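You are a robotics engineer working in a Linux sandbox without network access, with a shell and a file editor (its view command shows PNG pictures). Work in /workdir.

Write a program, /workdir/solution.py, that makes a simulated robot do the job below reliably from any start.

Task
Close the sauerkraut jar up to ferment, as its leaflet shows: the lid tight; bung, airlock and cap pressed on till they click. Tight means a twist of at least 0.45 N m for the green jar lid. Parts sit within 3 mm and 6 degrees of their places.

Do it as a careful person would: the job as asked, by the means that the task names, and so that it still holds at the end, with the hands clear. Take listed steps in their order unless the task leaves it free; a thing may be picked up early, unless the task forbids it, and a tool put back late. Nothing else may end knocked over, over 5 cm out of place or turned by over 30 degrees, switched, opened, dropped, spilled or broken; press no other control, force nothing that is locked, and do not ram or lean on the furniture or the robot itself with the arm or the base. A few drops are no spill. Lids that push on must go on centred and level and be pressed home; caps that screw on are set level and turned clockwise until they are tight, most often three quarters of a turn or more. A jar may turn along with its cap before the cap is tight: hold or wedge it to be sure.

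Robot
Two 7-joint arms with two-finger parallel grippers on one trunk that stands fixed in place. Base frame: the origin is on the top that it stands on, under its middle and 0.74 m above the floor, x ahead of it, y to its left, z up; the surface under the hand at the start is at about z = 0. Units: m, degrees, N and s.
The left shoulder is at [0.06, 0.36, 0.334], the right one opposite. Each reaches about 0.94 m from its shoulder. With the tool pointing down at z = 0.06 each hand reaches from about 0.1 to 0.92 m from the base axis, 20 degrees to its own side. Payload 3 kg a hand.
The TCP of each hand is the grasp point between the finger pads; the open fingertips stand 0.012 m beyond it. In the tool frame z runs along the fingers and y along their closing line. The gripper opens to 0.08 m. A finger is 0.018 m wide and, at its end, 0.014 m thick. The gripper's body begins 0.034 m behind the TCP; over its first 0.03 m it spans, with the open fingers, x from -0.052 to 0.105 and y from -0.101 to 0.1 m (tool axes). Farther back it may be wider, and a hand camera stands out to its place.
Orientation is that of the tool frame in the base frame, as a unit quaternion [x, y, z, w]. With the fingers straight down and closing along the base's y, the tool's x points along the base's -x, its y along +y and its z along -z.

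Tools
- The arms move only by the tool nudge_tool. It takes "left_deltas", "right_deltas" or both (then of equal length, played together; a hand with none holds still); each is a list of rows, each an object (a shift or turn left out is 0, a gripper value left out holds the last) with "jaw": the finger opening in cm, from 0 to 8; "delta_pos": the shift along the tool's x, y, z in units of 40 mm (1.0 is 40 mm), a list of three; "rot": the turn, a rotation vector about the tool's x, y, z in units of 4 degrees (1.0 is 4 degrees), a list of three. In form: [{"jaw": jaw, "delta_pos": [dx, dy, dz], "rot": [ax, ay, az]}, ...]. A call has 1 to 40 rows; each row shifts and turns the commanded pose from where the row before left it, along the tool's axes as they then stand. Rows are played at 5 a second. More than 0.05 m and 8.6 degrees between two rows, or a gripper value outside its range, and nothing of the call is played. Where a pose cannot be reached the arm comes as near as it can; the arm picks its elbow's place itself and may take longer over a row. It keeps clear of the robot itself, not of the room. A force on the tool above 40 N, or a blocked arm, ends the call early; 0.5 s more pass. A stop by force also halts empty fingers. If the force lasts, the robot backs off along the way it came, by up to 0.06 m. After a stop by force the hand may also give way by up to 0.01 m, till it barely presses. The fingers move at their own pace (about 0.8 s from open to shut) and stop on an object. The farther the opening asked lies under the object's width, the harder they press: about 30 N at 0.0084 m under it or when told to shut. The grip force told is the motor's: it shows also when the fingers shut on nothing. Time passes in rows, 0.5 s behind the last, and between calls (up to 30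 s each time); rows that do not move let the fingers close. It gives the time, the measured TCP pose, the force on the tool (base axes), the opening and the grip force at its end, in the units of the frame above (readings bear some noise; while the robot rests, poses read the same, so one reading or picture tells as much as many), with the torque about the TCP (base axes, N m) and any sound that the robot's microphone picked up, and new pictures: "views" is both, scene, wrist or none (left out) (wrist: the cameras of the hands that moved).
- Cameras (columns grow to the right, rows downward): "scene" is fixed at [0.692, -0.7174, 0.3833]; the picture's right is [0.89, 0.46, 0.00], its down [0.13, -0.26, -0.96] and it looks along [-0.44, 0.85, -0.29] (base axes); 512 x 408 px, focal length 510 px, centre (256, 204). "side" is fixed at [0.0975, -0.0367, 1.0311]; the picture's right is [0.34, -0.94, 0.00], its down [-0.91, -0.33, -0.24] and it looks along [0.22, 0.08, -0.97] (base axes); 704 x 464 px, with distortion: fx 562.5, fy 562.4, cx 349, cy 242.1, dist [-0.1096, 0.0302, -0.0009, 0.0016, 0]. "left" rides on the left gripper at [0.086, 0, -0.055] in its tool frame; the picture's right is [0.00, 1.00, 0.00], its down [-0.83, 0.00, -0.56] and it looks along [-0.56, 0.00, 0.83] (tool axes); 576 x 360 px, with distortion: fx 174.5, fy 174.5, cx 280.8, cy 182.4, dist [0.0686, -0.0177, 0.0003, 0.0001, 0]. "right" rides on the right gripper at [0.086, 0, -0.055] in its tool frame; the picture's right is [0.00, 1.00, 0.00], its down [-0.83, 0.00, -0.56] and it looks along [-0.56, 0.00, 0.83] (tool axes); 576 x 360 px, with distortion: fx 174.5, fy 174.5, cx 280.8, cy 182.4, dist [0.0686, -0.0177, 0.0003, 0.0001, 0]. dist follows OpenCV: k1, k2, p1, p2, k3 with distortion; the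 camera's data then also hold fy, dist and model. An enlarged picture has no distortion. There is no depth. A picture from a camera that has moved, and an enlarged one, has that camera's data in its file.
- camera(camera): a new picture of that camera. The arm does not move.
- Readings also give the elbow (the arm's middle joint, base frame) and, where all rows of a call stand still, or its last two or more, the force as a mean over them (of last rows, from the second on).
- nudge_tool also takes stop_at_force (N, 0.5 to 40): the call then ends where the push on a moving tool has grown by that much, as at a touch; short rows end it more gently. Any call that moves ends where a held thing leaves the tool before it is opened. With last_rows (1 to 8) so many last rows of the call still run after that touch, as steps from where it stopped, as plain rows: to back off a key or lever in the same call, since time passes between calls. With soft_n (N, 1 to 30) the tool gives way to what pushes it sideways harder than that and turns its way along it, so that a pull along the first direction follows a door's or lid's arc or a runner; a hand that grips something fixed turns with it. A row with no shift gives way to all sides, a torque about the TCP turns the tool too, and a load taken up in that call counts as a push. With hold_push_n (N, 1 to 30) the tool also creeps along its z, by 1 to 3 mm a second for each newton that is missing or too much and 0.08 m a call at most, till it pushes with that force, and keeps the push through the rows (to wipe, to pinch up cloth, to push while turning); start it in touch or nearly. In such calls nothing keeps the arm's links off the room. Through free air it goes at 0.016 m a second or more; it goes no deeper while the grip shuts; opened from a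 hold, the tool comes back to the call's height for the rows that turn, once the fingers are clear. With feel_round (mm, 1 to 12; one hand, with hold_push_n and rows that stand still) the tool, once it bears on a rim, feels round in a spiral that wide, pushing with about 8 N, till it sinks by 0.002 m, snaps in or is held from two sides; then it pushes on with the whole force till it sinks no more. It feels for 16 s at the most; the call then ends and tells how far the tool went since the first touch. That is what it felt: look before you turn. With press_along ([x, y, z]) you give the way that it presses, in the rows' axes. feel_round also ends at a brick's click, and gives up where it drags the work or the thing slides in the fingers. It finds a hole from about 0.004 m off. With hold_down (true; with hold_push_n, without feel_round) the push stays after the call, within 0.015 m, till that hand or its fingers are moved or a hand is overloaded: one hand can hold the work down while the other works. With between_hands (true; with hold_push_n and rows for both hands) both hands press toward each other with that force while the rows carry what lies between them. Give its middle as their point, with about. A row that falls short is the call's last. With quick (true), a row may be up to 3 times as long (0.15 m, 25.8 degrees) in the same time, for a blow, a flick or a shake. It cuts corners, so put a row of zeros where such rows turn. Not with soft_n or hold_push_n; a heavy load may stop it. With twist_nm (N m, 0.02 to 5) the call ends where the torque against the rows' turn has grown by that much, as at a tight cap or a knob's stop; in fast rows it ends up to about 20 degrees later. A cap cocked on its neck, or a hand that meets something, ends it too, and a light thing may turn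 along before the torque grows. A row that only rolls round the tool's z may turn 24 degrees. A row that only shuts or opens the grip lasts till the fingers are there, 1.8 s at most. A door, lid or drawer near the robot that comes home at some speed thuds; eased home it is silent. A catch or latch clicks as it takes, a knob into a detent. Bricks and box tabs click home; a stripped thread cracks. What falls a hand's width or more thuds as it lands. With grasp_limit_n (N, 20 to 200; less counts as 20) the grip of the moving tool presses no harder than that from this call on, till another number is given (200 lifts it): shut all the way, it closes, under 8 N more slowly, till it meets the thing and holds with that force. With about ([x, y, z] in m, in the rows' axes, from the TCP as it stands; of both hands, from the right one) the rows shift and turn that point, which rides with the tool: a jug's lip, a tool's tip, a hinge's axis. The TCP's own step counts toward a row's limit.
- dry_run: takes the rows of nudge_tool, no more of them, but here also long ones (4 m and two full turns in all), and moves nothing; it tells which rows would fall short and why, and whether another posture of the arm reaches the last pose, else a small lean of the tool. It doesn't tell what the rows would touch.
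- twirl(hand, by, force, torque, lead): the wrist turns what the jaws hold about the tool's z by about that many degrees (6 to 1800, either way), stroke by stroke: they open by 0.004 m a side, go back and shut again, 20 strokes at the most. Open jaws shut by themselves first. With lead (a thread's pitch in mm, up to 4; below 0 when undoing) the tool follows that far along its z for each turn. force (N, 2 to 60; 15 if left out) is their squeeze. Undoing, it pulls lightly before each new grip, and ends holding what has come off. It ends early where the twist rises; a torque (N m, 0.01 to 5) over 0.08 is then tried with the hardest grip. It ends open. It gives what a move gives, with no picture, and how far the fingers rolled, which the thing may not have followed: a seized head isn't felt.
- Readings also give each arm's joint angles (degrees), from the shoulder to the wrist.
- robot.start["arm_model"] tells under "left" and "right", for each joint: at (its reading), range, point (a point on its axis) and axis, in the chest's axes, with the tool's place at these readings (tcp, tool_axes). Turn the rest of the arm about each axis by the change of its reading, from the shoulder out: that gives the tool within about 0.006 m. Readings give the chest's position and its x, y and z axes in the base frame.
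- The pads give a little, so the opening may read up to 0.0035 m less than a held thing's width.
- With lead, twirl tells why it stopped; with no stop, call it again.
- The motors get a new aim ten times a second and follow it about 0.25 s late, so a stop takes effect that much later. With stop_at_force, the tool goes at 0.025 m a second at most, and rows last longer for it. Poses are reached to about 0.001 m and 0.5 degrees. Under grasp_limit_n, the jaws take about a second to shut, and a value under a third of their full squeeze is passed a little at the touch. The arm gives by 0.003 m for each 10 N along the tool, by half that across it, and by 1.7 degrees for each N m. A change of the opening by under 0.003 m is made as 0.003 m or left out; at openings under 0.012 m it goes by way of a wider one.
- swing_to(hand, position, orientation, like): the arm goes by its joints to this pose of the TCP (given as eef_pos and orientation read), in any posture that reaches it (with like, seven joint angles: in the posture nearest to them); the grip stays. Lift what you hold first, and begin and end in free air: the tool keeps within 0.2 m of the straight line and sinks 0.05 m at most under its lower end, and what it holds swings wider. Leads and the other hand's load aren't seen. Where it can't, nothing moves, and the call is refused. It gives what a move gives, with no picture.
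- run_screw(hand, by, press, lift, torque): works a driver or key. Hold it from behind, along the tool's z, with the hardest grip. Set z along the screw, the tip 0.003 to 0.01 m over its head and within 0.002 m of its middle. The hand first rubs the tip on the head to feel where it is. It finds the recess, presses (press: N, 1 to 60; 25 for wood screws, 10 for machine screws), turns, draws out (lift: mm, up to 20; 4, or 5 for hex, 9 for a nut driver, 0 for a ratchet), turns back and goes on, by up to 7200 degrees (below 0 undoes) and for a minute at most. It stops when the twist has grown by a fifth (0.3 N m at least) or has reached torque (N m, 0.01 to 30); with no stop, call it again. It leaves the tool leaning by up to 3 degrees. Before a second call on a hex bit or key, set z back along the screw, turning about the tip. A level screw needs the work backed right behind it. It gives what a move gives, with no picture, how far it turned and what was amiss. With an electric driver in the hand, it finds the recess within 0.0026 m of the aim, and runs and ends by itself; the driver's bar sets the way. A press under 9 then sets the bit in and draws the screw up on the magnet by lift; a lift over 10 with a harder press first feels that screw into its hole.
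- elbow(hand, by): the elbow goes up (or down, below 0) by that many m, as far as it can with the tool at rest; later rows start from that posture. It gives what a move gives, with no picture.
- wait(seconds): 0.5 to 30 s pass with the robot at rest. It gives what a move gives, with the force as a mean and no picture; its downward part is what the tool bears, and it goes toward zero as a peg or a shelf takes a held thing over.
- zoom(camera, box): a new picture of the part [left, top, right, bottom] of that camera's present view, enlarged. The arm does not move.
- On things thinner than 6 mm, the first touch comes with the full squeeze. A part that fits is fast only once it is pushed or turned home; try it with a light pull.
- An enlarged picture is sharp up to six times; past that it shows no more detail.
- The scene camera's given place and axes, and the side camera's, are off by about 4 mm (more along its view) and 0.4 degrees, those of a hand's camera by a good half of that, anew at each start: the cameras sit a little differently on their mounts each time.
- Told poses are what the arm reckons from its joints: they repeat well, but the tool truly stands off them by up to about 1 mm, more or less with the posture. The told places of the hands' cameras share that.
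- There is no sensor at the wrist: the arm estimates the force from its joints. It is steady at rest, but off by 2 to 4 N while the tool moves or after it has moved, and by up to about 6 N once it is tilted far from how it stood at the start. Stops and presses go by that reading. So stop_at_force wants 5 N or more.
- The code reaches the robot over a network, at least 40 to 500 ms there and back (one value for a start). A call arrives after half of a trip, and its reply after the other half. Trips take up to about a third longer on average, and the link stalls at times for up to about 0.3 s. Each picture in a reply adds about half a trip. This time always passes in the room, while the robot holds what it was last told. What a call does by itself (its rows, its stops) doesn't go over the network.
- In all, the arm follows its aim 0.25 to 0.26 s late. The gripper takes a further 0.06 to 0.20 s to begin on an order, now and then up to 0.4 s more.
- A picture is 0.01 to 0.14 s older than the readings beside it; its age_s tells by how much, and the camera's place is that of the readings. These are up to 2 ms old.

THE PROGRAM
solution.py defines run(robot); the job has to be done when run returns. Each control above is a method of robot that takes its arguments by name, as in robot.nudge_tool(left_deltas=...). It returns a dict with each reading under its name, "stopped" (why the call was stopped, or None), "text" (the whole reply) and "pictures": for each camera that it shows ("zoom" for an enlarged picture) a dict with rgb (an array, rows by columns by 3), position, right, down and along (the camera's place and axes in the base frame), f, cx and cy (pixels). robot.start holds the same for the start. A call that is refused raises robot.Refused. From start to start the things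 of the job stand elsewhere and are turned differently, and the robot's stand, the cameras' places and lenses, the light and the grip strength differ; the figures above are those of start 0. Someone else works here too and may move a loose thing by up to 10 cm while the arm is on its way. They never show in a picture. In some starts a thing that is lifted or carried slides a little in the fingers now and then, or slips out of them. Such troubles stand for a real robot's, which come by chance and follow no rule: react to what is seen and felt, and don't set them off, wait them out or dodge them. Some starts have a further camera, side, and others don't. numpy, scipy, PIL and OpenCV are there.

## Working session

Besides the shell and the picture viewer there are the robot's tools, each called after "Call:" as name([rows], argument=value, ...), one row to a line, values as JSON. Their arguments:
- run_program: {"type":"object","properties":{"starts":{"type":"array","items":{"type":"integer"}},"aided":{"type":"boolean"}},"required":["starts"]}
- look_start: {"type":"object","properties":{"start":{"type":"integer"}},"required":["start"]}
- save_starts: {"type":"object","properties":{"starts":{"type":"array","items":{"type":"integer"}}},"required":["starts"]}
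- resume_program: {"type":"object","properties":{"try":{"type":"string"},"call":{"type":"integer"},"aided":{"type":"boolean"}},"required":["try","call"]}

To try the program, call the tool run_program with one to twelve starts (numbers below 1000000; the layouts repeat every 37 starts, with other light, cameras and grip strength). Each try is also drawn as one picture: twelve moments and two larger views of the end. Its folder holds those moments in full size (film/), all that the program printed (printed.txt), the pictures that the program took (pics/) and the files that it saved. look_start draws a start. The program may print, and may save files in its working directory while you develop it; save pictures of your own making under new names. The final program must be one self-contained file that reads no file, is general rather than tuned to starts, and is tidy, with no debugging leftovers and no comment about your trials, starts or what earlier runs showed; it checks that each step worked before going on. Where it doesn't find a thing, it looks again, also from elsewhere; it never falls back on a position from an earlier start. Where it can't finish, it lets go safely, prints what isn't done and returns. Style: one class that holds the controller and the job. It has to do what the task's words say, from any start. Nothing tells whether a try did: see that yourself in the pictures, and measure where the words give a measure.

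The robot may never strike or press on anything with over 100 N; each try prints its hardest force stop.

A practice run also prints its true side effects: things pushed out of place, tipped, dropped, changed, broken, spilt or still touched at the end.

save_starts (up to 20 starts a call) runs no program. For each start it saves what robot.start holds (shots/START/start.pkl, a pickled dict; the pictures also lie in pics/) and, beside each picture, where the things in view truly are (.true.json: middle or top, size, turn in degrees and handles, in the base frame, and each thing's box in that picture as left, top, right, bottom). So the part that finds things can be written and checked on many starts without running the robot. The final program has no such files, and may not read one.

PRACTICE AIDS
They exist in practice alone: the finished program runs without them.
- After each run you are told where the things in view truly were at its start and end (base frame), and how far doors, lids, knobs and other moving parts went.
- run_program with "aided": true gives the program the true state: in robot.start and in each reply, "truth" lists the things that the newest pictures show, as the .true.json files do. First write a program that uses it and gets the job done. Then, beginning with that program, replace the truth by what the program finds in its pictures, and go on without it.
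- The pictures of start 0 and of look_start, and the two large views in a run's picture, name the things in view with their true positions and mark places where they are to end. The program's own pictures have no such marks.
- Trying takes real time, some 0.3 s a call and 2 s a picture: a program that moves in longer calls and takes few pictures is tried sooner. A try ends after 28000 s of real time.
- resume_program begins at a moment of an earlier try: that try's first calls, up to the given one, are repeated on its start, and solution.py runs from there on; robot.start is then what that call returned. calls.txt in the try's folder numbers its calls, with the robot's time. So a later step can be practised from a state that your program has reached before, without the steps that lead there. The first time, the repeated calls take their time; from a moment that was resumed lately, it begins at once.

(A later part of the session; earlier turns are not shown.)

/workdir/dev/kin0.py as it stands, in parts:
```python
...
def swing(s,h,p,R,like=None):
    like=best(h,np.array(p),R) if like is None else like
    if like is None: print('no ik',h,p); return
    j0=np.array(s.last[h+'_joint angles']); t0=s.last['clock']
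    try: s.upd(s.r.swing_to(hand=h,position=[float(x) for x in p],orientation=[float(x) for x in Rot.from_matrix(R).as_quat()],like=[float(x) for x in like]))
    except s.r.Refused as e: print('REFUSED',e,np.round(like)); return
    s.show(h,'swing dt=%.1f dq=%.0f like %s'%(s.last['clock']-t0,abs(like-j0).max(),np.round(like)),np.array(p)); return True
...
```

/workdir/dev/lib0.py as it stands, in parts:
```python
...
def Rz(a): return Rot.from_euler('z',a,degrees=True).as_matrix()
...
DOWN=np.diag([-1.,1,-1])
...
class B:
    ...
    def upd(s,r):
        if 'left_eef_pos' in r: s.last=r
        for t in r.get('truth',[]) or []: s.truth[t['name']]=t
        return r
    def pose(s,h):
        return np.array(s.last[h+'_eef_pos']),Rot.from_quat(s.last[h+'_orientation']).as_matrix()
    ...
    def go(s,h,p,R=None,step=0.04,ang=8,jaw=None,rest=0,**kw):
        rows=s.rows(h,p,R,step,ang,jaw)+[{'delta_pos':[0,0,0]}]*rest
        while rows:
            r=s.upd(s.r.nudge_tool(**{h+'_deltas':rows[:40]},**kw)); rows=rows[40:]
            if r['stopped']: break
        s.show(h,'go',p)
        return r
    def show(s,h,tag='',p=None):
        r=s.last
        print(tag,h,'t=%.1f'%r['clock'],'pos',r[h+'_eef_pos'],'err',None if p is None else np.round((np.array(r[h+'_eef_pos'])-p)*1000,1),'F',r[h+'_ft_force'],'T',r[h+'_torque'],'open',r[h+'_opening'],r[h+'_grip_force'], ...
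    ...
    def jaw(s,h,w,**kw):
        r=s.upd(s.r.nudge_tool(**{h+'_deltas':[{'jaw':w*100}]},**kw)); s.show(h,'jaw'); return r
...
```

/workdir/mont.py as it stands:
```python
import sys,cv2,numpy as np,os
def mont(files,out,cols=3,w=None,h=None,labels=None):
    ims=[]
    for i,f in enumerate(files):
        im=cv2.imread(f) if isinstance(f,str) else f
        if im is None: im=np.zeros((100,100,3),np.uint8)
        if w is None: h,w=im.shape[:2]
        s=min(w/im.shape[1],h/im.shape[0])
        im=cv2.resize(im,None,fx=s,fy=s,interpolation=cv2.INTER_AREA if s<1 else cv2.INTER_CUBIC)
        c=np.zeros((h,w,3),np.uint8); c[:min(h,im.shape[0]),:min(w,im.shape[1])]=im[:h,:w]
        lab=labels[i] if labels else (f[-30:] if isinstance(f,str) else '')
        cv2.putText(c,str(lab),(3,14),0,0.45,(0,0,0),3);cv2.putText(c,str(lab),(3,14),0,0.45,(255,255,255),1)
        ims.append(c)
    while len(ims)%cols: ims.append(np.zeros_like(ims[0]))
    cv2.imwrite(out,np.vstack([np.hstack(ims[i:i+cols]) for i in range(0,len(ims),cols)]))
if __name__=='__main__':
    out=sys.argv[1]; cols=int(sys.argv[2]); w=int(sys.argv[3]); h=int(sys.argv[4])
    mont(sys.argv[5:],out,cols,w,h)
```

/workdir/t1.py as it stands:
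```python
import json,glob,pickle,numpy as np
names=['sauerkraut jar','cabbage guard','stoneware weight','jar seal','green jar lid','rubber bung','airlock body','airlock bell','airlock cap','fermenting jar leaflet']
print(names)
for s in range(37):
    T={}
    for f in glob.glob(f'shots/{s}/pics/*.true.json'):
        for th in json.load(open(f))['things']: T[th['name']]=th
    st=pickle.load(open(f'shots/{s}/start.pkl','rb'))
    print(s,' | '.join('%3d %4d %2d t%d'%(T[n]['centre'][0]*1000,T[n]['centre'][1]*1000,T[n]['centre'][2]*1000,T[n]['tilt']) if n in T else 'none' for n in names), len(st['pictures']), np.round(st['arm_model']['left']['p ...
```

View /workdir/start0/pics/000_scene.png

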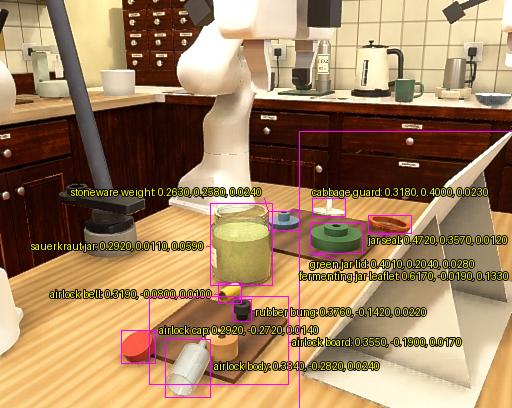

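View /workdir/start0/pics/000_side.png

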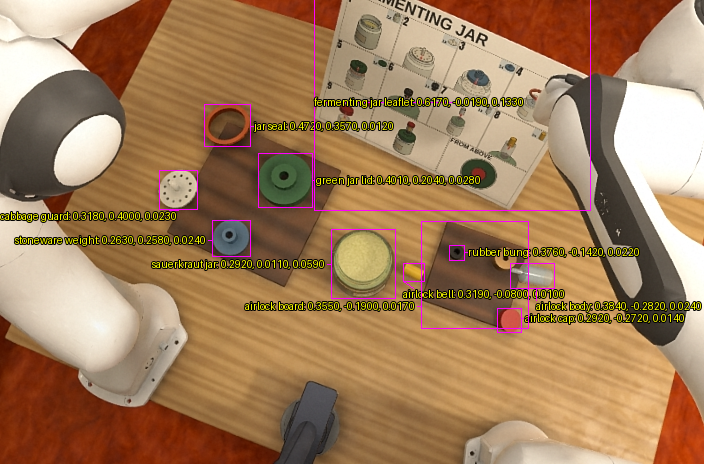

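```bash
cd /workdir && cat shots/0/pics/*side*.true.json | head -c 4000; echo; python3 t1.py | cut -c1-230
```

```text
{"time_s": 0.0, "things": [{"name": "sauerkraut jar", "centre": [0.292, 0.011, 0.059], "size": [0.108, 0.108, 0.118], "yaw": -55.0, "tilt": 0, "foot_top_z": [0.0, 0.118], "box": [331, 229, 395, 298]}, {"name": "cabbage guard", "centre": [0.318, 0.4, 0.023], "size": [0.078, 0.078, 0.035], "yaw": 99.0, "tilt": 8, "foot_top_z": [-0.001, 0.047], "box": [159, 170, 197, 209]}, {"name": "stoneware weight", "centre": [0.263, 0.258, 0.024], "size": [0.068, 0.068, 0.029], "yaw": 61.0, "tilt": 0, "foot_top_z": [0.009, 0.038], "box": [212, 220, 250, 256]}, {"name": "jar seal", "centre": [0.472, 0.357, 0.012], "size": [0.092, 0.092, 0.012], "yaw": -106.0, "tilt": 9, "foot_top_z": [-0.003, 0.027], "box": [204, 104, 250, 146]}, {"name": "airlock bell", "centre": [0.319, -0.08, 0.01], "size": [0.021, 0.021, 0.035], "yaw": 173.0, "tilt": 89, "foot_top_z": [-0.004, 0.024], "box": [403, 263, 424, 281]}, {"name": "green jar lid", "centre": [0.401, 0.204, 0.028], "size": [0.101, 0.101, 0.037], "yaw": -136.0, "tilt": 0, "foot_top_z": [0.009, 0.046], "box": [258, 153, 312, 207]}, {"name": "rubber bung", "centre": [0.376, -0.142, 0.022], "size": [0.026, 0.026, 0.025], "yaw": 60.0, "tilt": 0, "foot_top_z": [0.009, 0.034], "box": [449, 245, 464, 260]}, {"name": "airlock body", "centre": [0.384, -0.282, 0.024], "size": [0.036, 0.036, 0.075], "yaw": -30.0, "tilt": 101, "foot_top_z": [-0.004, 0.053], "box": [510, 263, 554, 288]}, {"name": "airlock cap", "centre": [0.292, -0.272, 0.014], "size": [0.042, 0.042, 0.013], "yaw": -176.0, "tilt": 21, "foot_top_z": [-0.002, 0.029], "box": [497, 308, 521, 332]}, {"name": "fermenting jar leaflet", "centre": [0.617, -0.019, 0.133], "size": [0.42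, 0.193, 0.265], "yaw": -97.0, "tilt": 0, "foot_top_z": [0.0, 0.265], "box": [314, -10, 590, 210]}, {"name": "airlock board", "centre": [0.355, -0.19, 0.017], "size": [0.16, 0.16, 0.033], "yaw": -90.0, "tilt": 0, "foot_top_z": [0.0, 0.033], "box": [421, 221, 528, 328]}]}
['sauerkraut jar', 'cabbage guard', 'stoneware weight', 'jar seal', 'green jar lid', 'rubber bung', 'airlock body', 'airlock bell', 'airlock cap', 'fermenting jar leaflet']
0 292   11 59 t0 | 318  400 23 t8 | 263  258 24 t0 | 472  357 12 t9 | 401  204 28 t0 | 376 -142 22 t0 | 384 -282 24 t101 | 319  -80 10 t89 | 292 -272 14 t21 | 617  -19 133 t0 4 [0.06 0.36 0.  ] [-0.0, -0.0002, 0.3342]
1 284   55 59 t0 | 196  396 27 t0 | 227  227 24 t0 | 318  462 11 t7 | 369  242 28 t0 | 394 -231 13 t0 | 361 -117 27 t90 | 264  -99 27 t0 | 221 -205 13 t19 | 566   97 133 t0 4 [0.06 0.36 0.  ] [-0.0001, -0.0001, 0.3341]
2 249   63 59 t0 | 239  399 27 t0 | 224  225 24 t0 | 433  446 11 t8 | 352  305 28 t0 | 399  -61 13 t0 | 260  -10 18 t90 | 294 -155 27 t0 | 239 -221 16 t0 | 580   29 133 t0 4 [0.06 0.36 0.  ] [0.0, -0.0001, 0.3339]
3 411  -15 59 t0 | 384  360 25 t12 | 234  184 22 t14 | 515  379 11 t7 | 438  176 28 t0 | 292 -215 22 t0 | 292  -86 21 t75 | 316 -283 18 t0 | 401 -129 16 t0 | 622  -87 133 t0 4 [0.06 0.36 0.  ] [0.0, -0.0001, 0.3339]
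4 345  -45 59 t0 | 227  281 27 t0 | 258  135 24 t0 | 406  283 15 t0 | 383  129 28 t0 | 264 -330 13 t0 | 292 -183 27 t90 | 409 -222 10 t89 | 216 -158 11 t14 | 584  -68 133 t0 4 [0.06 0.36 0.  ] [0.0, 0.0, 0.334]
5 341   25 59 t0 | 258  362 27 t0 | 242  204 24 t0 | 418  346 15 t0 | 405  168 28 t0 | 442  -97 13 t0 | 277  -90 18 t90 | 422 -288 10 t89 | 269 -237 14 t22 | 623  -27 133 t0 4 [0.06 0.36 0.  ] [0.0, 0.0001, 0.3339]
6 322   -8 59 t0 | 257  306 27 t0 | 234  183 21 t13 | 390  361 13 t10 | 430  165 28 t0 | 440 -138 22 t0 | 392 -230 27 t90 | 378 -117 27 t0 | 307 -234 15 t26 | 623   14 133 t0 4 [0.06 0.36 0.  ] [-0.0002, 0.0, 0.3342]
7 341    4 59 t0 | 260  408 23 t8 | 256  263 24 t0 | 433  356 12 t9 | 363  181 28 t0 | 332 -125 22 t0 | 494 -169 18 t91 | 397 -148 27 t0 | 300 -274 14 t23 | 618  -71 133 t0 4 [0.06 0.36 0.  ] [0.0001, -0.0001, 0.334]
8 271   -9 59 t0 | 288  361 25 t11 | 202  169 24 t0 | 463  275 12 t9 | 327  155 28 t0 | 373 -278 12 t90 | 367 -190 27 t90 | 217  -89 10 t89 | 385 -108 12 t15 | 565   -1 133 t0 4 [0.06 0.36 0.  ] [0.0002, 0.0001, 0.3341]
9 373  171 59 t0 | 232  513 25 t12 | 272  346 24 t0 | 396  500 15 t0 | 424  326 28 t0 | 278   52 13 t0 | 381 -182 18 t90 | 441   61 10 t89 | 280  -93 16 t0 | 612   60 133 t0 4 [0.06 0.36 0.  ] [0.0001, -0.0001, 0.334]
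10 302 -108 59 t0 | 274  188 27 t0 | 296  304 15 t0 | 462  195 15 t0 | 335   61 28 t0 | 348 -221 22 t0 | 373 -368 26 t89 | 430 -249 27 t0 | 297 -313 16 t0 | 590 -167 133 t0 4 [0.06 0.36 0.  ] [-0.0001, -0.0001, 0.334]
11 339  -33 59 t0 | 314  269 27 t0 | 182  184 21 t12 | 430  302 13 t10 | 389  136 28 t0 | 212 -220 22 t0 | 250  -74 18 t90 | 345 -230 27 t0 | 250 -284 16 t0 | 590  -58 133 t0 4 [0.06 0.36 0.  ] [-0.0001, -0.0001, 0.3339]
12 339   93 59 t0 | 258  445 27 t0 | 223  280 20 t11 | 467  471 12 t8 | 417  321 28 t0 | 330  -11 22 t0 | 399  -91 27 t91 | 421 -194 18 t0 | 271  -20 12 t17 | 627   33 133 t0 4 [0.06 0.36 0.  ] [0.0, -0.0001, 0.3341]
13 324    7 59 t0 | 254  306 27 t0 | 245  188 24 t0 | 419  308 15 t0 | 351  164 28 t0 | 262 -125 11 t68 | 485  -84 18 t90 | 396 -284 18 t0 | 291 -184 16 t0 | 613   12 133 t0 4 [0.06 0.36 0.  ] [0.0, -0.0001, 0.3339]
14 332   91 59 t0 | 232  474 24 t9 | 263  308 24 t0 | 456  420 12 t9 | 373  262 28 t0 | 268  -63 22 t0 | 420 -281 18 t90 | 227    4 18 t0 | 345  -55 16 t0 | 580  117 133 t0 4 [0.06 0.36 0.  ] [-0.0002, -0.0001, 0.334]
15 347   14 59 t0 | 255  278 27 t0 | 305  163 24 t0 | 460  302 15 t0 | 430  165 28 t0 | 375 -195 22 t0 | 427  -78 18 t90 | 306  -98 18 t0 | 291 -218 16 t0 | 625   52 133 t0 4 [0.06 0.36 0.  ] [0.0001, -0.0, 0.3339]
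16 321   18 59 t0 | 214  278 27 t0 | 220  167 24 t0 | 422  354 13 t10 | 379  193 28 t0 | 321 -185 22 t0 | 357 -373 18 t90 | 397 -157 18 t0 | 297 -116 14 t22 | 583   21 133 t0 4 [0.06 0.36 0.  ] [0.0, -0.0001, 0.334]
17 326   82 59 t0 | 236  407 25 t11 | 278  290 24 t0 | 424  457 15 t0 | 426  289 28 t0 | 262  -83 13 t0 | 354  -55 27 t90 | 286  -19 27 t0 | 323 -161 16 t0 | 628  211 133 t0 4 [0.06 0.36 0.  ] [-0.0001, -0.0001, 0.334]
18 239   53 59 t0 | 192  386 27 t0 | 214  223 24 t0 | 308  410 15 t0 | 360  257 28 t0 | 227 -134 22 t0 | 360 -133 27 t90 | 265  -79 27 t0 | 257 -183 16 t0 | 572   30 133 t0 4 [0.06 0.36 0.  ] [-0.0, -0.0004, 0.3342]
19 262    2 59 t0 | 200  288 27 t0 | 185  165 24 t0 | 360  335 15 t0 | 359  169 28 t0 | 383 -144 22 t0 | 377 -339 18 t90 | 275  -84 10 t89 | 256 -197 16 t0 | 558   45 133 t0 4 [0.06 0.36 0.  ] [-0.0001, -0.0001, 0.3342]
20 352   57 59 t0 | 296  432 24 t10 | 319  229 24 t0 | 475  365 15 t0 | 430  236 28 t0 | 432 -187 22 t0 | 364 -234 24 t101 | 257  -98 10 t89 | 440  -65 12 t15 | 641   28 133 t0 4 [0.06 0.36 0.  ] [-0.0001, 0.0001, 0.334]
21 324   -2 59 t0 | 265  324 27 t0 | 248  176 22 t14 | 429  336 15 t0 | 443  173 28 t0 | 448  -64 13 t180 | 368 -293 18 t90 | 370 -176 27 t0 | 281 -119 13 t20 | 629   22 133 t0 4 [0.06 0.36 0.  ] [-0.0002, 0.0001, 0.3339]
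22 396  -13 59 t0 | 238  363 25 t12 | 262  208 24 t0 | 466  338 13 t10 | 400  158 28 t0 | 352 -124 22 t0 | 432 -210 26 t90 | 324 -284 10 t89 | 301 -202 16 t0 | 609   23 133 t0 4 [0.06 0.36 0.  ] [0.0, -0.0, 0.334]
23 238    2 59 t0 | 213  358 27 t0 | 180  164 21 t13 | 379  386 12 t8 | 391  244 28 t0 | 212 -148 13 t0 | 332 -170 27 t90 | 338 -288 10 t89 | 392 -220 13 t21 | 583  -11 133 t0 4 [0.06 0.36 0.  ] [0.0002, 0.0001, 0.3338]
24 330  116 59 t0 | 258  435 27 t0 | 229  280 21 t12 | 443  454 15 t0 | 382  283 28 t0 | 384 -184 13 t0 | 367    3 25 t101 | 426  -78 27 t0 | 297 -165 16 t0 | 638    7 133 t0 4 [0.06 0.36 0.  ] [0.0002, -0.0, 0.3339]
25 371  105 59 t0 | 272  432 27 t0 | 251  308 24 t0 | 428  412 15 t0 | 397  262 28 t0 | 445  -50 13 t0 | 466 -164 18 t90 | 344    4 27 t0 | 314  -93 16 t0 | 624   86 133 t0 4 [0.06 0.36 0.  ] [-0.0, 0.0001, 0.3341]
26 406  -17 59 t0 | 261  362 27 t0 | 284  217 24 t0 | 442  337 15 t0 | 434  194 28 t0 | 346 -169 22 t0 | 433 -267 27 t90 | 416 -138 27 t0 | 339 -261 16 t0 | 639  -37 133 t0 4 [0.06 0.36 0.  ] [-0.0002, 0.0, 0.3339]
27 302    1 59 t0 | 411  411 18 t0 | 295  221 24 t0 | 430  290 15 t0 | 430  165 28 t0 | 375 -151 22 t0 | 456 -127 21 t73 | 262 -267 18 t0 | 282 -193 16 t0 | 628   -5 133 t0 4 [0.06 0.36 0.  ] [0.0, -0.0, 0.3341]
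28 274  -40 59 t0 | 227  305 27 t0 | 148  152 24 t0 | 366  311 14 t12 | 274  158 28 t0 | 347 -329 13 t0 | 316 -118 18 t90 | 346 -238 18 t0 | 162 -160 14 t22 | 527  -42 133 t0 4 [0.06 0.36 0.  ] [-0.0002, -0.0001, 0.3338]
29 349   97 59 t0 | 292  472 23 t9 | 252  349 24 t0 | 487  458 11 t8 | 425  314 28 t0 | 298  -79 22 t0 | 416 -168 26 t90 | 271   15 10 t89 | 275 -158 13 t18 | 630  172 133 t0 4 [0.06 0.36 0.  ] [-0.0, 0.0, 0.3341]
30 333   46 59 t0 | 240  314 25 t12 | 312  212 24 t0 | 499  400 11 t8 | 437  217 28 t0 | 319 -140 22 t0 | 385 -342 18 t90 | 383  -30 10 t89 | 283 -225 12 t16 | 633   53 133 t0 4 [0.06 0.36 0.  ] [-0.0001, 0.0, 0.3338]
31 286  112 59 t0 | 238  432 27 t0 | 270  324 24 t0 | 362  462 15 t0 | 397  302 28 t0 | 320 -100 22 t0 | 309   41 18 t90 | 402 -211 10 t89 | 361  -24 13 t19 | 578   79 133 t0 4 [0.06 0.36 0.  ] [0.0, -0.0001, 0.3339]
32 322   72 59 t0 | 255  323 27 t0 | 270  221 24 t0 | 409  388 15 t0 | 395  222 28 t0 | 429 -144 13 t0 | 287 -203 27 t90 | 317  -78 27 t0 | 224 -207 16 t0 | 583    5 133 t0 4 [0.06 0.36 0.  ] [-0.0, 0.0001, 0.3339]
33 261   49 59 t0 | 231  396 27 t0 | 216  295 24 t0 | 412  413 15 t0 | 394  253 28 t0 | 316 -143 22 t0 | 397 -215 26 t90 | 215 -138 18 t0 | 376  -66 12 t15 | 584  102 133 t0 4 [0.06 0.36 0.  ] [-0.0001, 0.0001, 0.3341]
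34 340  157 59 t0 | 191  465 25 t12 | 223  332 24 t0 | 404  527 11 t7 | 363  343 28 t0 | 334   26 22 t0 | 358  -52 26 t104 | 288  -50 27 t0 | 317 -130 13 t19 | 576  107 133 t0 4 [0.06 0.36 0.  ] [-0.0001, 0.0002, 0.3341]
35 390  -30 59 t0 | 274  363 27 t0 | 238  203 24 t0 | 469  322 13 t11 | 397  171 28 t0 | 268 -126 13 t0 | 341 -181 27 t90 | 378 -256 27 t0 | 283 -233 12 t18 | 631  -12 133 t0 4 [0.06 0.36 0.  ] [-0.0, -0.0002, 0.334]
36 421   48 59 t0 | 253  397 27 t0 | 228  249 21 t13 | 514  388 11 t8 | 349  230 28 t0 | 287  -46 13 t0 | 559 -228 18 t90 | 352 -157 27 t0 | 291 -220 16 t0 | 618   66 133 t0 4 [0.06 0.36 0.  ] [0.0, 0.0, 0.3339]
```

```bash
cd /workdir && ls runs/004_start0 runs/004_start0/pics pics | head -80; python3 mont.py m.png 3 576 358 runs/004_start0/v_bung_*.png runs/004_start0/v_body_*.png runs/004_start0/v_bell_*.png
```

```text
pics:

runs/004_start0:
calls.txt
film
film.png
pics
printed.txt
solution.py
v_bell_0.pkl
v_bell_0.png
v_bell_1.pkl
v_bell_1.png
v_body_0.pkl
v_body_0.png
v_body_1.pkl
v_body_1.png
v_bung_0.pkl
v_bung_0.png
v_bung_1.pkl
v_bung_1.png
v_guard_0.pkl
v_guard_0.png
v_guard_1.pkl
v_guard_1.png
v_jar_0.pkl
v_jar_0.png
v_jar_1.pkl
v_jar_1.png
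v_jar_2.pkl
v_jar_2.png
v_lid_0.pkl
v_lid_0.png
v_lid_1.pkl
v_lid_1.png
v_seal_0.pkl
v_seal_0.png
v_seal_1.pkl
v_seal_1.png
v_weight_0.pkl
v_weight_0.png
v_weight_1.pkl
v_weight_1.png

runs/004_start0/pics:
000_left.json
000_left.png
000_right.json
000_right.png
000_scene.json
000_scene.png
000_side.json
000_side.png
006_zoom.json
006_zoom.png
011_zoom.json
011_zoom.png
015_zoom.json
015_zoom.png
020_zoom.json
020_zoom.png
025_zoom.json
025_zoom.png
030_zoom.json
030_zoom.png
035_zoom.json
035_zoom.png
039_zoom.json
039_zoom.png
045_zoom.json
045_zoom.png
049_zoom.json
049_zoom.png
054_zoom.json
054_zoom.png
060_zoom.json
060_zoom.png
065_zoom.json
065_zoom.png
070_zoom.json
```

View /workdir/m.png

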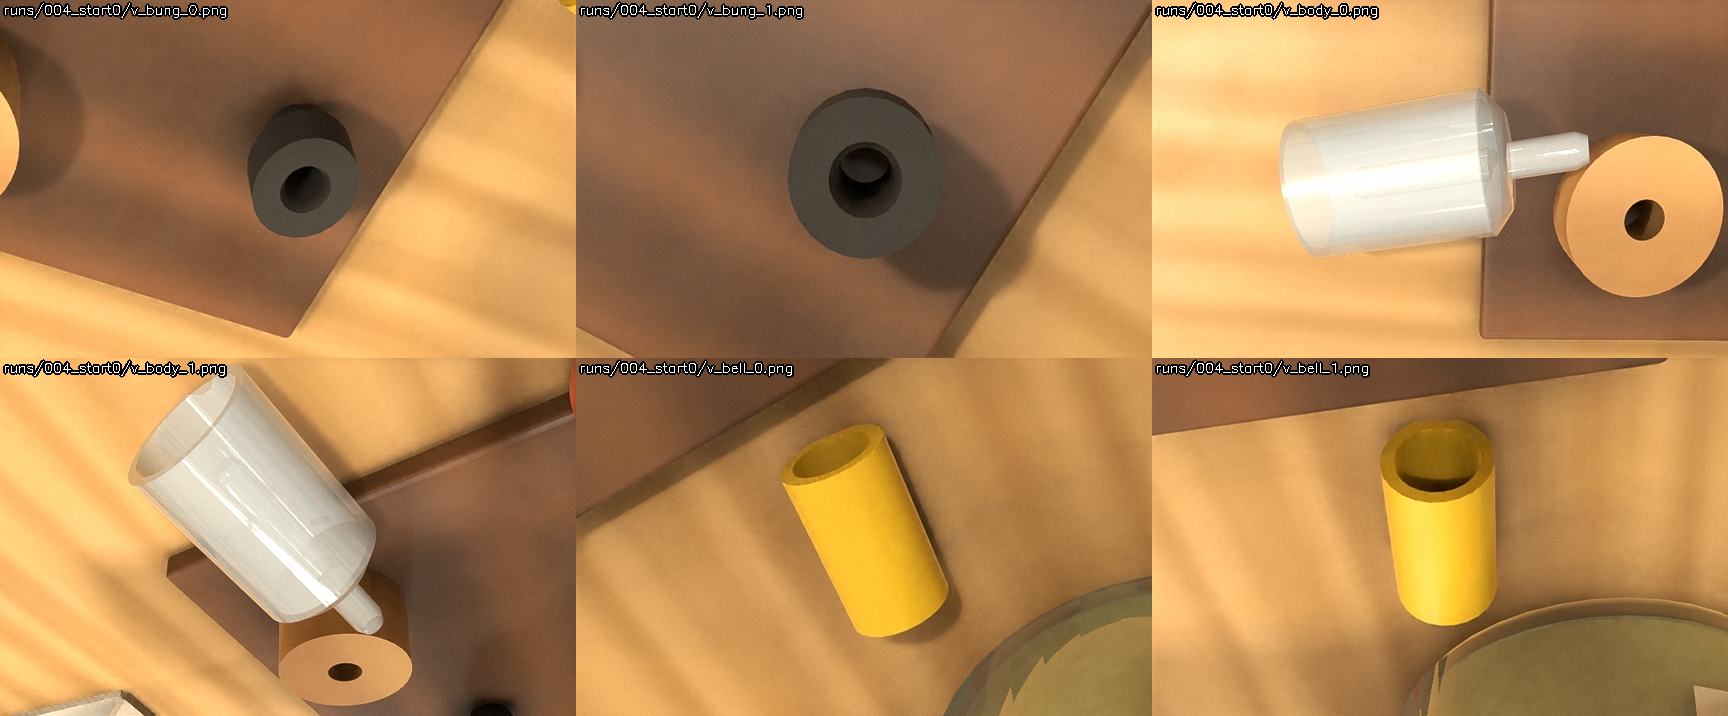

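```bash
cd /workdir && cat runs/008_start15/calls.txt | cut -c1-110 | tail -60; cat dev/e3.py dev/e4.py
```

```text
9 19.9 s swing_to
10 23.1 s swing_to
11 23.4 s zoom
12 26.5 s swing_to
13 30.6 s swing_to
14 30.9 s zoom
15 31.4 s zoom
16 33.0 s nudge_tool
17 33.3 s zoom
18 40.6 s nudge_tool
19 40.9 s zoom
20 41.4 s camera
21 42.8 s nudge_tool
22 44.2 s nudge_tool
23 44.5 s zoom
24 45.0 s zoom
25 45.5 s camera
26 50.0 s swing_to
27 51.6 s swing_to
28 53.0 s nudge_tool
29 53.3 s zoom
30 57.1 s nudge_tool
31 58.5 s nudge_tool
32 60.3 s nudge_tool
33 60.6 s zoom
34 65.4 s swing_to
35 67.8 s swing_to
36 68.2 s zoom
37 70.9 s swing_to
38 71.2 s zoom
39 73.1 s swing_to
40 77.2 s swing_to
41 77.5 s zoom
42 78.0 s zoom
43 79.6 s nudge_tool
44 79.9 s zoom
45 86.5 s nudge_tool
46 86.8 s zoom
47 87.2 s camera
48 88.8 s nudge_tool
49 90.2 s nudge_tool
50 90.5 s zoom
51 91.0 s zoom
52 91.5 s camera
53 92.0 s camera
54 92.5 s camera
55 97.1 s swing_to
56 101.0 s swing_to
57 102.4 s nudge_tool
58 102.7 s zoom
59 106.7 s nudge_tool
60 108.1 s nudge_tool
61 110.2 s nudge_tool
62 110.5 s zoom
63 116.5 s swing_to
64 119.0 s swing_to
65 119.4 s zoom
66 122.0 s swing_to
67 122.4 s zoom
68 124.5 s swing_to
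def run(robot):
    b=B(robot)
    T=lambda n:np.array(b.truth[n]['centre'])
    def tr(*ns):
        b.upd(robot.camera(camera='side'))
        for n in ns: print('   TRUTH',{k:v for k,v in b.truth[n].items() if k not in('box','size')})
    h='right'
    b.swing('left',[0.4,0.6,0.4],Rz(30)@DOWN)
    jar=T('sauerkraut jar')*[1,1,0]
    def snap(h,pt,rad,name,other=None):
        z=b.zoom(h,pt,rad,name)
        if other: z['other']=b.pose(other); pickle.dump(z,open(name+'.pkl','wb'))
    Rg=Rz(60)@DOWN
    for n,off,gz,w,zpl in [('cabbage guard',0,0.030,0.04,0.075),('stoneware weight',0,0.025,0.05,0.08),('jar seal',0.041,0.0165,0.035,0.108),('green jar lid',0,0.036,0.075,0.10)]:
        k=n.split()[-1]
        c=T(n); z0=b.truth[n]['foot_top_z'][0]; o=Rg[:,1]*off*(-1)
        g=np.array([c[0],c[1],z0+gz])+o
        b.swing(h,g*[1,1,0]+[0,0,0.2],Rg)
        b.go(h,g+[0,0,0.07],Rg,jaw=w); snap(h,c,0.06,k+'_pre')
        b.go(h,g,Rg,stop_at_force=10)
        b.jaw(h,0)
        b.go(h,g+[0,0,0.2],Rg); p,R=b.pose(h); snap(h,p-o+[0,0,-0.015],0.06,k+'_held')
        # show the underside
        Rs=Rz(90)@Ry(-75)@DOWN
        b.swing(h,[0.42,0.02,0.36],Rs)
        p,R=b.pose(h); cc=p-R[:,1]*off+R[:,2]*(gz-0.012)
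        for i,(az,el) in enumerate([(-60,20),(-100,-5)] if k!='guard' else [(-60,20)]):
            if b.swing('left',*b.aim(cc,0.24,az,el,off=15)): snap('left',cc,0.06,k+'_under%d'%i,h)
        b.swing('left',*b.aim(jar+[0,0,0.11],0.36,-90,12,off=15))
        b.swing(h,jar+o+[0,0,0.19+gz],Rg); snap(h,jar+[0,0,0.11],0.07,k+'_over'); snap('left',jar+[0,0,0.11],0.06,k+'_sideover')
        b.go(h,jar+o+[0,0,0.135+gz],Rg,step=0.02); snap(h,jar+[0,0,0.12],0.06,k+'_near')
        b.go(h,jar+o+[0,0,zpl+gz-0.01],Rg,step=0.002,stop_at_force=6)
        snap(h,jar+[0,0,0.11],0.06,k+'_down'); tr(n)
        if k!='lid':
            b.jaw(h,w); p,R=b.pose(h); b.go(h,p+[0,0,0.1],Rg); snap(h,jar+[0,0,0.11],0.06,k+'_done'); snap('left',jar+[0,0,0.11],0.05,k+'_side'); tr(n)
        b.swing('left',[0.4,0.6,0.4],Rz(30)@DOWN)
def run(robot):
    b=B(robot)
    b.upd(robot.camera(camera='side')); b.upd(robot.camera(camera='scene'))
    T=lambda n:np.array(b.truth[n]['centre'])
    def tr(*ns):
        b.upd(robot.camera(camera='side'))
        for n in ns: print('   TRUTH',{k:v for k,v in b.truth[n].items() if k not in('box','size')})
    h='right'
    jar=T('sauerkraut jar')*[1,1,0]
    def snap(h,pt,rad,name,other=None):
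        z=b.zoom(h,pt,rad,name)
        if other: z['other']=b.pose(other); pickle.dump(z,open(name+'.pkl','wb'))
    Rg=Rz(20)@DOWN; b.swing('left',[0.3,0.7,0.4],Rz(50)@DOWN)
    for n,off,gz,w,zpl in [('jar seal',-0.041,0.0155,0.03,0.108),('green jar lid',0,0.036,0.075,0.10)]:
        k=n.split()[-1]
        c=T(n); z0=b.truth[n]['foot_top_z'][0]; o=Rg[:,1]*off*(-1)
        g=np.array([c[0],c[1],z0+gz])+o
        if k=='lid':
            b.swing(h,g*[1,1,0]+[0,0,0.2],Rg)
            b.go(h,g+[0,0,0.07],Rg,jaw=w); snap(h,c,0.06,k+'_pre')
            b.go(h,g,Rg,stop_at_force=10)
            b.jaw(h,0)
            b.go(h,g+[0,0,0.2],Rg)
        b.swing(h,jar+o+[0,0,0.19+gz],Rg); snap(h,jar+[0,0,0.11],0.07,k+'_over')
        b.go(h,jar+o+[0,0,0.125+gz],Rg,step=0.02); snap(h,jar+[0,0,0.12],0.06,k+'_near')
        b.go(h,jar+o+[0,0,zpl+gz-0.01],Rg,step=0.002,stop_at_force=6)
        snap(h,jar+[0,0,0.11],0.06,k+'_down'); tr(n)
        if k!='lid':
            b.jaw(h,0.022); p,R=b.pose(h); b.go(h,p+[0,0,0.1],Rg); snap(h,jar+[0,0,0.11],0.06,k+'_done'); tr(n)
    for i in range(8):
        r=b.upd(robot.nudge_tool(right_deltas=[{'rot':[0,0,1.0]}]*5,hold_push_n=10,twist_nm=0.8)); b.show(h,'turn'); tr('green jar lid','sauerkraut jar')
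        if r['stopped']: break
```

```bash
cd /workdir && ls runs/009_start15/*.png runs/010_start15/*.png; python3 mont.py m.png 3 576 358 runs/009_start15/seal_*.png runs/010_start15/side*.png
```

```text
runs/009_start15/film.png
runs/009_start15/lid_down.png
runs/009_start15/lid_near.png
runs/009_start15/lid_over.png
runs/009_start15/lid_pre.png
runs/009_start15/seal_done.png
runs/009_start15/seal_down.png
runs/009_start15/seal_near.png
runs/009_start15/seal_over.png
runs/010_start15/film.png
runs/010_start15/side0.png
runs/010_start15/side1.png
runs/010_start15/side2.png
```

View /workdir/m.png

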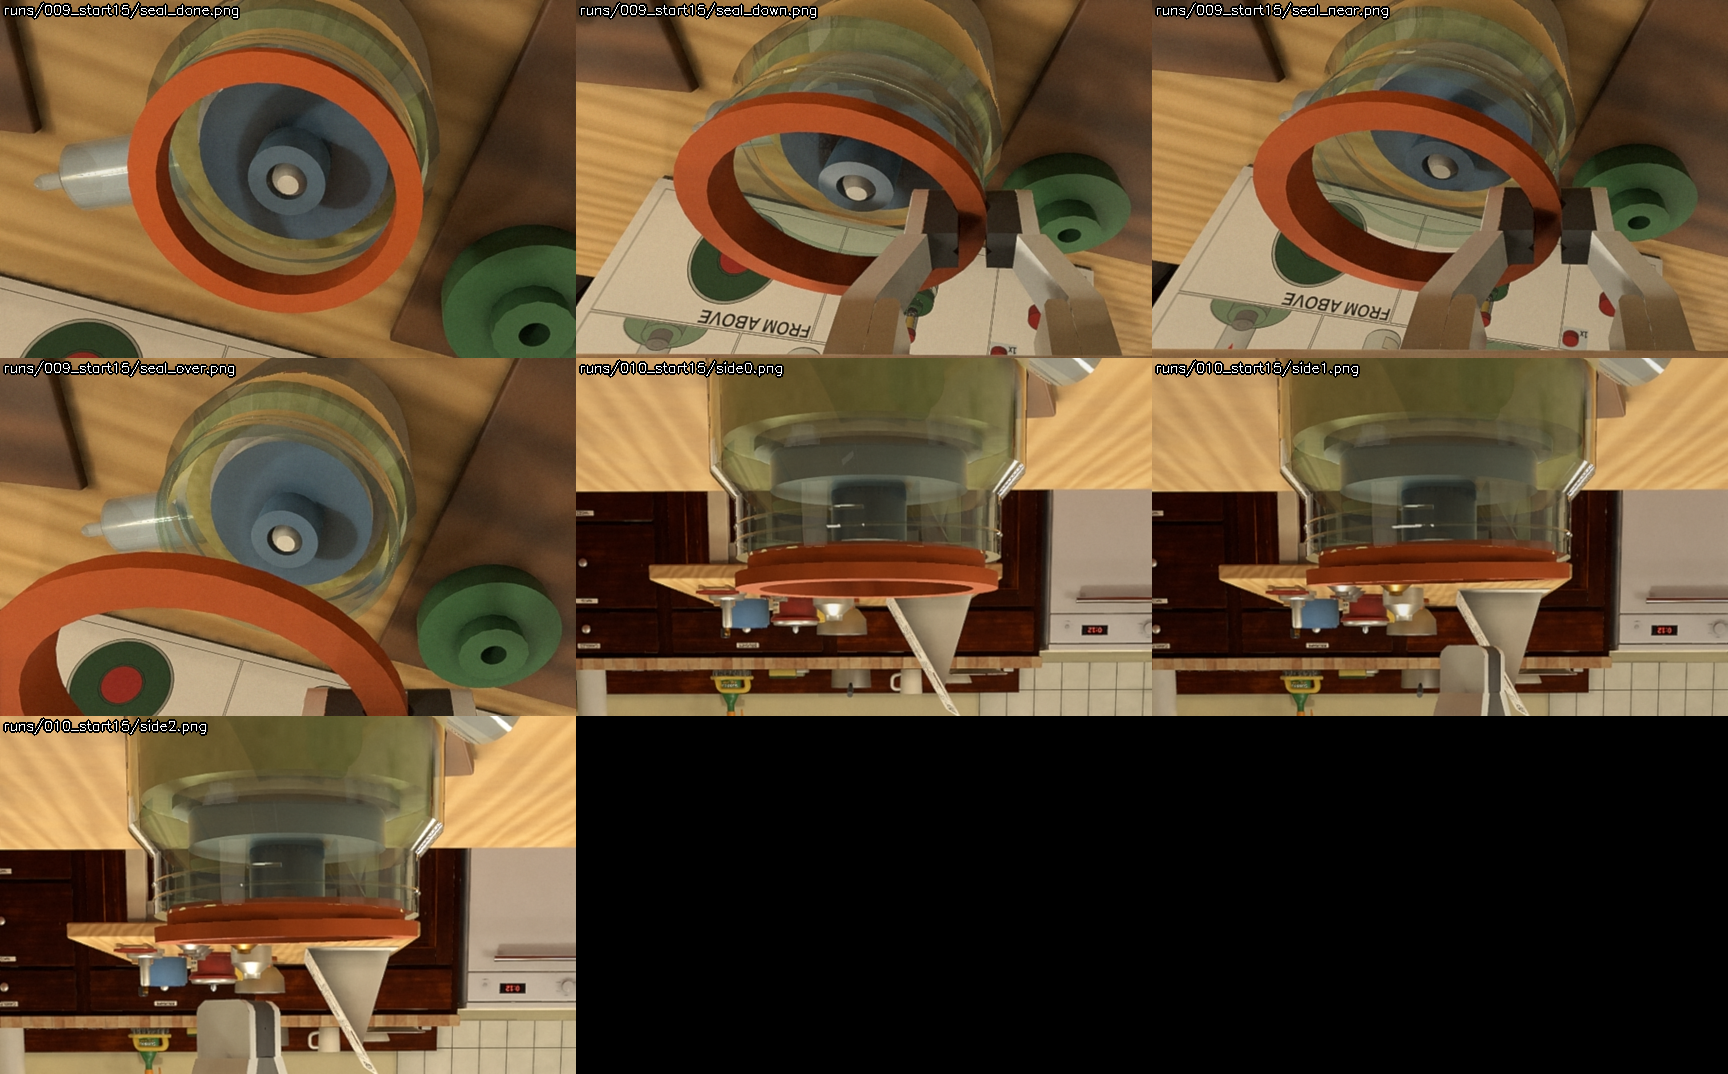

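```bash
cd /workdir && python3 mont.py m2.png 3 576 358 runs/008_start15/seal_*.png runs/006_start15/lid_under*.png runs/006_start15/weight_under0.png
```

```text
(no output)
```

View /workdir/m2.png

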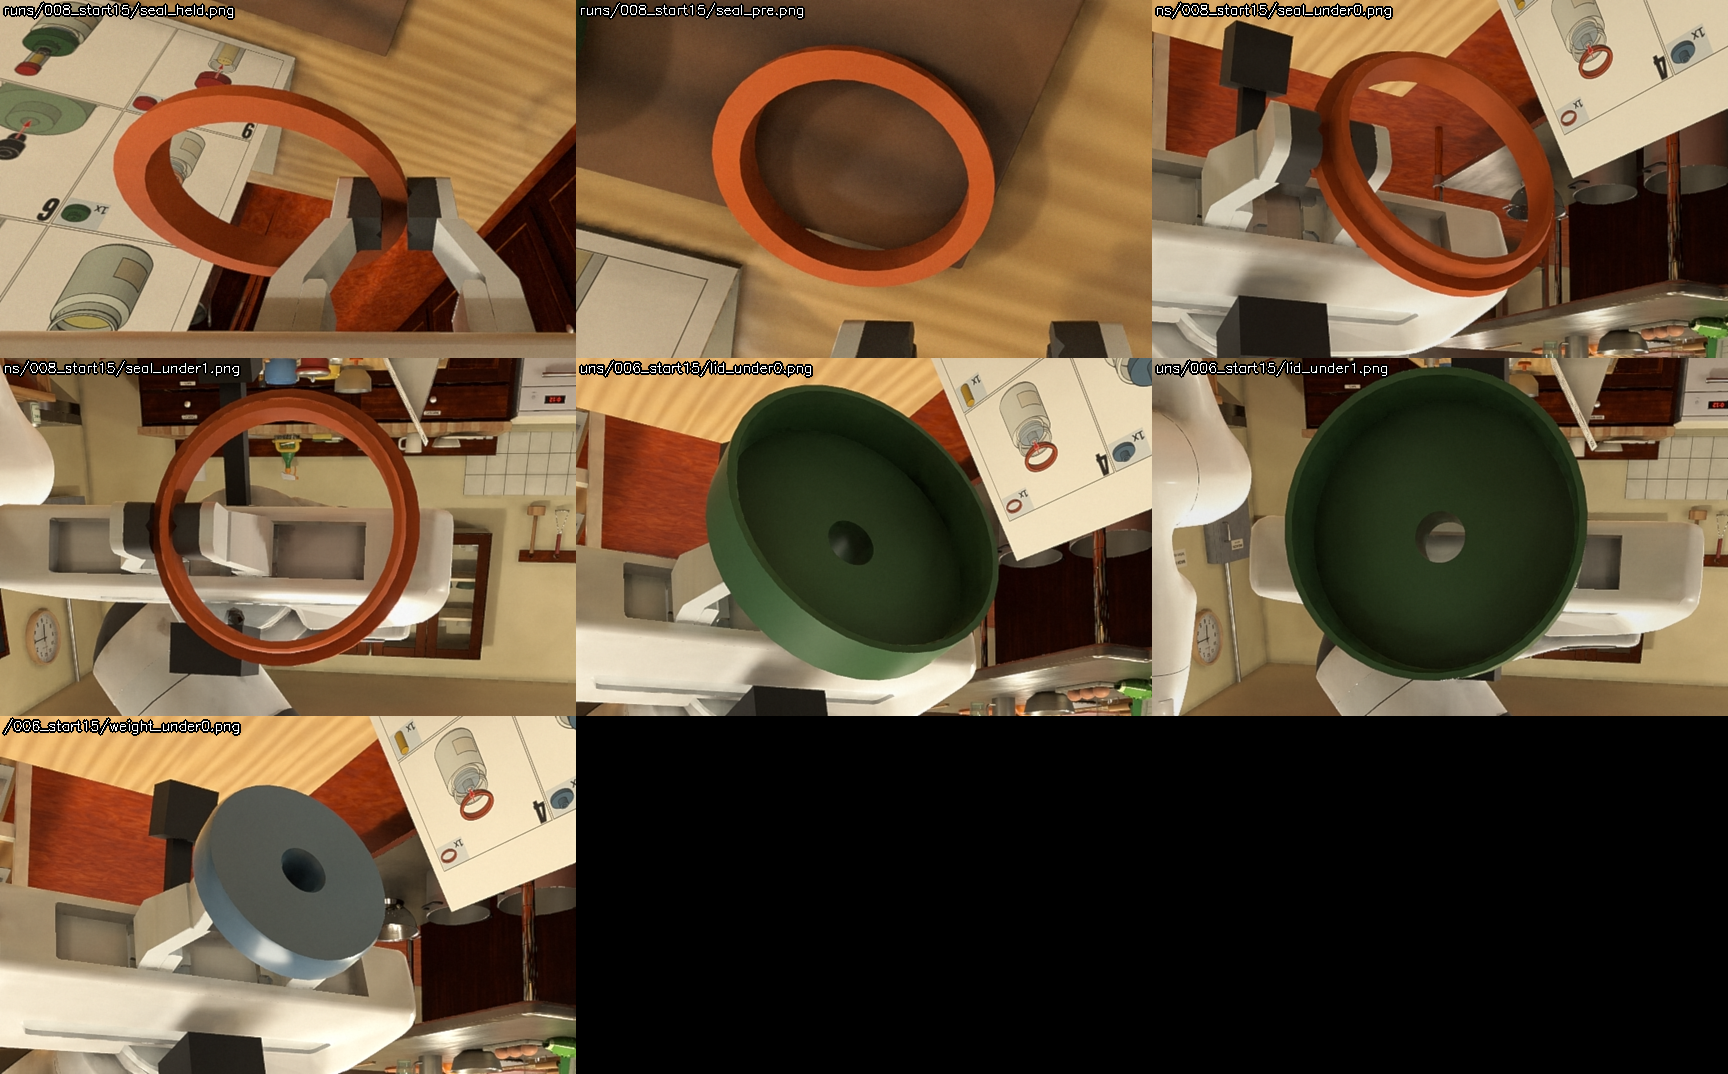

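```bash
cd /workdir && grep -ho "stop [^N].*" runs/0*/printed.txt | cut -c1-520 | awk '!s[substr($0,1,30)]++' | head -12; grep -ho "stop None \[.\+\]" runs/0*/printed.txt | cut -c1-420 | awk '!s[substr($0,1,40)]++' | head -20; cat runs/009_start15/calls.txt | tail -32 | tr '\n' ';'
```

```text
stop stopped in row 32 (right hand): the force on the tool changed by as much as was asked; the commanded pose now lies on the row's line, as far along as the tool got ["stopped in row 32 (right hand): the force on the tool changed by as much as was asked; the commanded pose now lies on the row's line, as far along as the tool got"]
stop stopped in row 28 (right hand): the force on the tool changed by as much as was asked; the commanded pose now lies on the row's line, as far along as the tool got ["stopped in row 28 (right hand): the force on the tool changed by as much as was asked; the commanded pose now lies on the row's line, as far along as the tool got"]
stop stopped in row 2 (right hand): the force on the tool changed by as much as was asked; the commanded pose now lies on the row's line, as far along as the tool got ["stopped in row 2 (right hand): the force on the tool changed by as much as was asked; the commanded pose now lies on the row's line, as far along as the tool got"]
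stop stopped in row 13 (right hand): the force on the tool changed by as much as was asked; the commanded pose now lies on the row's line, as far along as the tool got ["stopped in row 13 (right hand): the force on the tool changed by as much as was asked; the commanded pose now lies on the row's line, as far along as the tool got"]
stop stopped in row 8 (left hand): the force on the tool passed its limit at 52 N (the readings are from after the stop) (hand on the other arm); the commanded pose is now the measured one ['right hand out of reach, approached as far as the arm can: row 7 (row 7: the arm would meet the other arm; short by 0.005 m and 1.0 degrees)', 'stops so far: 1, the hardest at 52 N', 'stopped in row 8 (left hand): the force on the tool passed its limit at 52 N (the readings are from after the stop) (hand on the other arm); the 
stop stopped in row 8 (right hand): the force on the tool changed by as much as was asked; the commanded pose now lies on the row's line, as far along as the tool got ["stopped in row 8 (right hand): the force on the tool changed by as much as was asked; the commanded pose now lies on the row's line, as far along as the tool got"]
stop stopped in row 16 (right hand): the force on the tool changed by as much as was asked; the commanded pose now lies on the row's line, as far along as the tool got ["stopped in row 16 (right hand): the force on the tool changed by as much as was asked; the commanded pose now lies on the row's line, as far along as the tool got"]
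stop stopped in row 12 (right hand): the force on the tool changed by as much as was asked; the commanded pose now lies on the row's line, as far along as the tool got ["stopped in row 12 (right hand): the force on the tool changed by as much as was asked; the commanded pose now lies on the row's line, as far along as the tool got"]
stop None ['left hand out of reach, approached as far as the arm can: row 4 (row 4: joint 4 at its end (1 is at the shoulder); short by 0.006 m and 1.0 degrees)']
stop None ["left hand out of reach, approached as far as the arm can: row 2 (row 2: the arm would meet the robot's body; short by 0.011 m and 3.0 degrees)"]
stop None ['right hand out of reach, approached as far as the arm can: row 5 (row 5: joint 2, 4 at its end (1 is at the shoulder); short by 0.032 m and 8.0 degrees)']
stop None ["right hand out of reach, approached as far as the arm can: row 1 (row 1: the arm would meet the robot's body; short by 0.007 m and 2.0 degrees)"]
74 125.0 s nudge_tool;75 125.3 s zoom;76 125.8 s camera;77 127.9 s swing_to;78 129.3 s nudge_tool;79 129.6 s zoom;80 133.4 s nudge_tool;81 135.3 s nudge_tool;82 137.3 s nudge_tool;83 139.4 s swing_to;84 139.7 s zoom;85 141.5 s nudge_tool;86 141.8 s zoom;87 144.4 s nudge_tool;88 144.7 s zoom;89 145.2 s camera;90 147.2 s nudge_tool;91 147.5 s camera;92 149.5 s nudge_tool;93 149.8 s camera;94 151.8 s nudge_tool;95 152.1 s camera;96 154.1 s nudge_tool;97 154.4 s camera;98 156.3 s nudge_tool;99 156.7 s camera;100 158.6 s nudge_tool;101 158.9 s camera;102 160.5 s nudge_tool;103 160.8 s camera;104 162.0 s nudge_tool;105 162.3 s camera;
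```

```bash
cd /workdir && cat > dev/e6.py <<'EOF'
def run(robot):
    b=B(robot)
    b.upd(robot.camera(camera='side')); b.upd(robot.camera(camera='scene'))
    T=lambda n:np.array(b.truth[n]['centre'])
    def tr(*ns):
        b.upd(robot.camera(camera='side'))
        for n in ns: print('   TRUTH',n,[b.truth[n][k] for k in('centre','yaw','tilt')])
    h='right'
    jar=T('sauerkraut jar')*[1,1,0]
    def N(tag,rows,**kw):
        r=b.upd(robot.nudge_tool(right_deltas=rows,**kw)); b.show(h,tag); return r
    Rg=Rz(20)@DOWN
    tr('jar seal')
    b.go(h,jar+[0,0,0.16],Rg,jaw=0.072)
    b.go(h,jar+[0,0,0.125],Rg,step=0.002,stop_at_force=5); tr('jar seal')
    for f in (8,15,25):
        N('push%d'%f,[{}]*8,hold_push_n=f); tr('jar seal')
    b.go(h,jar+[0,0,0.22],Rg); tr('jar seal')
    c=T('green jar lid'); g=np.array([c[0],c[1],0.009+0.037]); Rg=Rz(100)@DOWN
    b.swing(h,g*[1,1,0]+[0,0,0.2],Rg)
    b.go(h,g+[0,0,0.03],Rg,jaw=0.07); b.go(h,g,Rg,stop_at_force=10); b.jaw(h,0); b.go(h,g+[0,0,0.15],Rg)
    Rg=Rz(150)@DOWN
    b.swing(h,jar+[0,0,0.19],Rg)
    b.go(h,jar+[0,0,0.16],Rg); b.go(h,jar+[0,0,0.13],Rg,step=0.002,stop_at_force=6); tr('green jar lid')
    for k in range(5):
        for i in range(3):
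            r=N('turn',[{'rot':[0,0,1.5]}]*10+[{}]*2,hold_push_n=8,twist_nm=0.7); tr('green jar lid','sauerkraut jar')
            if r['stopped']: break
        if r['stopped']: break
        b.jaw(h,0.065); p,R=b.pose(h); N('up',[{'delta_pos':[0,0,-0.2]}]); b.go(h,p+[0,0,0.006],Rg); b.go(h,p+[0,0,0.001],Rg); b.jaw(h,0); tr('green jar lid')
    b.jaw(h,0.065); p,R=b.pose(h); b.go(h,p+[0,0,0.08],R); tr('green jar lid','sauerkraut jar','jar seal')
EOF
cat dev/lib0.py dev/kin0.py dev/e6.py > solution.py; sed -n 68,78p runs/009_start15/calls.txt
```

```text
68 118.6 s nudge_tool
69 118.9 s zoom
70 121.5 s nudge_tool
71 121.8 s zoom
72 122.2 s camera
73 123.6 s nudge_tool
74 125.0 s nudge_tool
75 125.3 s zoom
76 125.8 s camera
77 127.9 s swing_to
78 129.3 s nudge_tool
```

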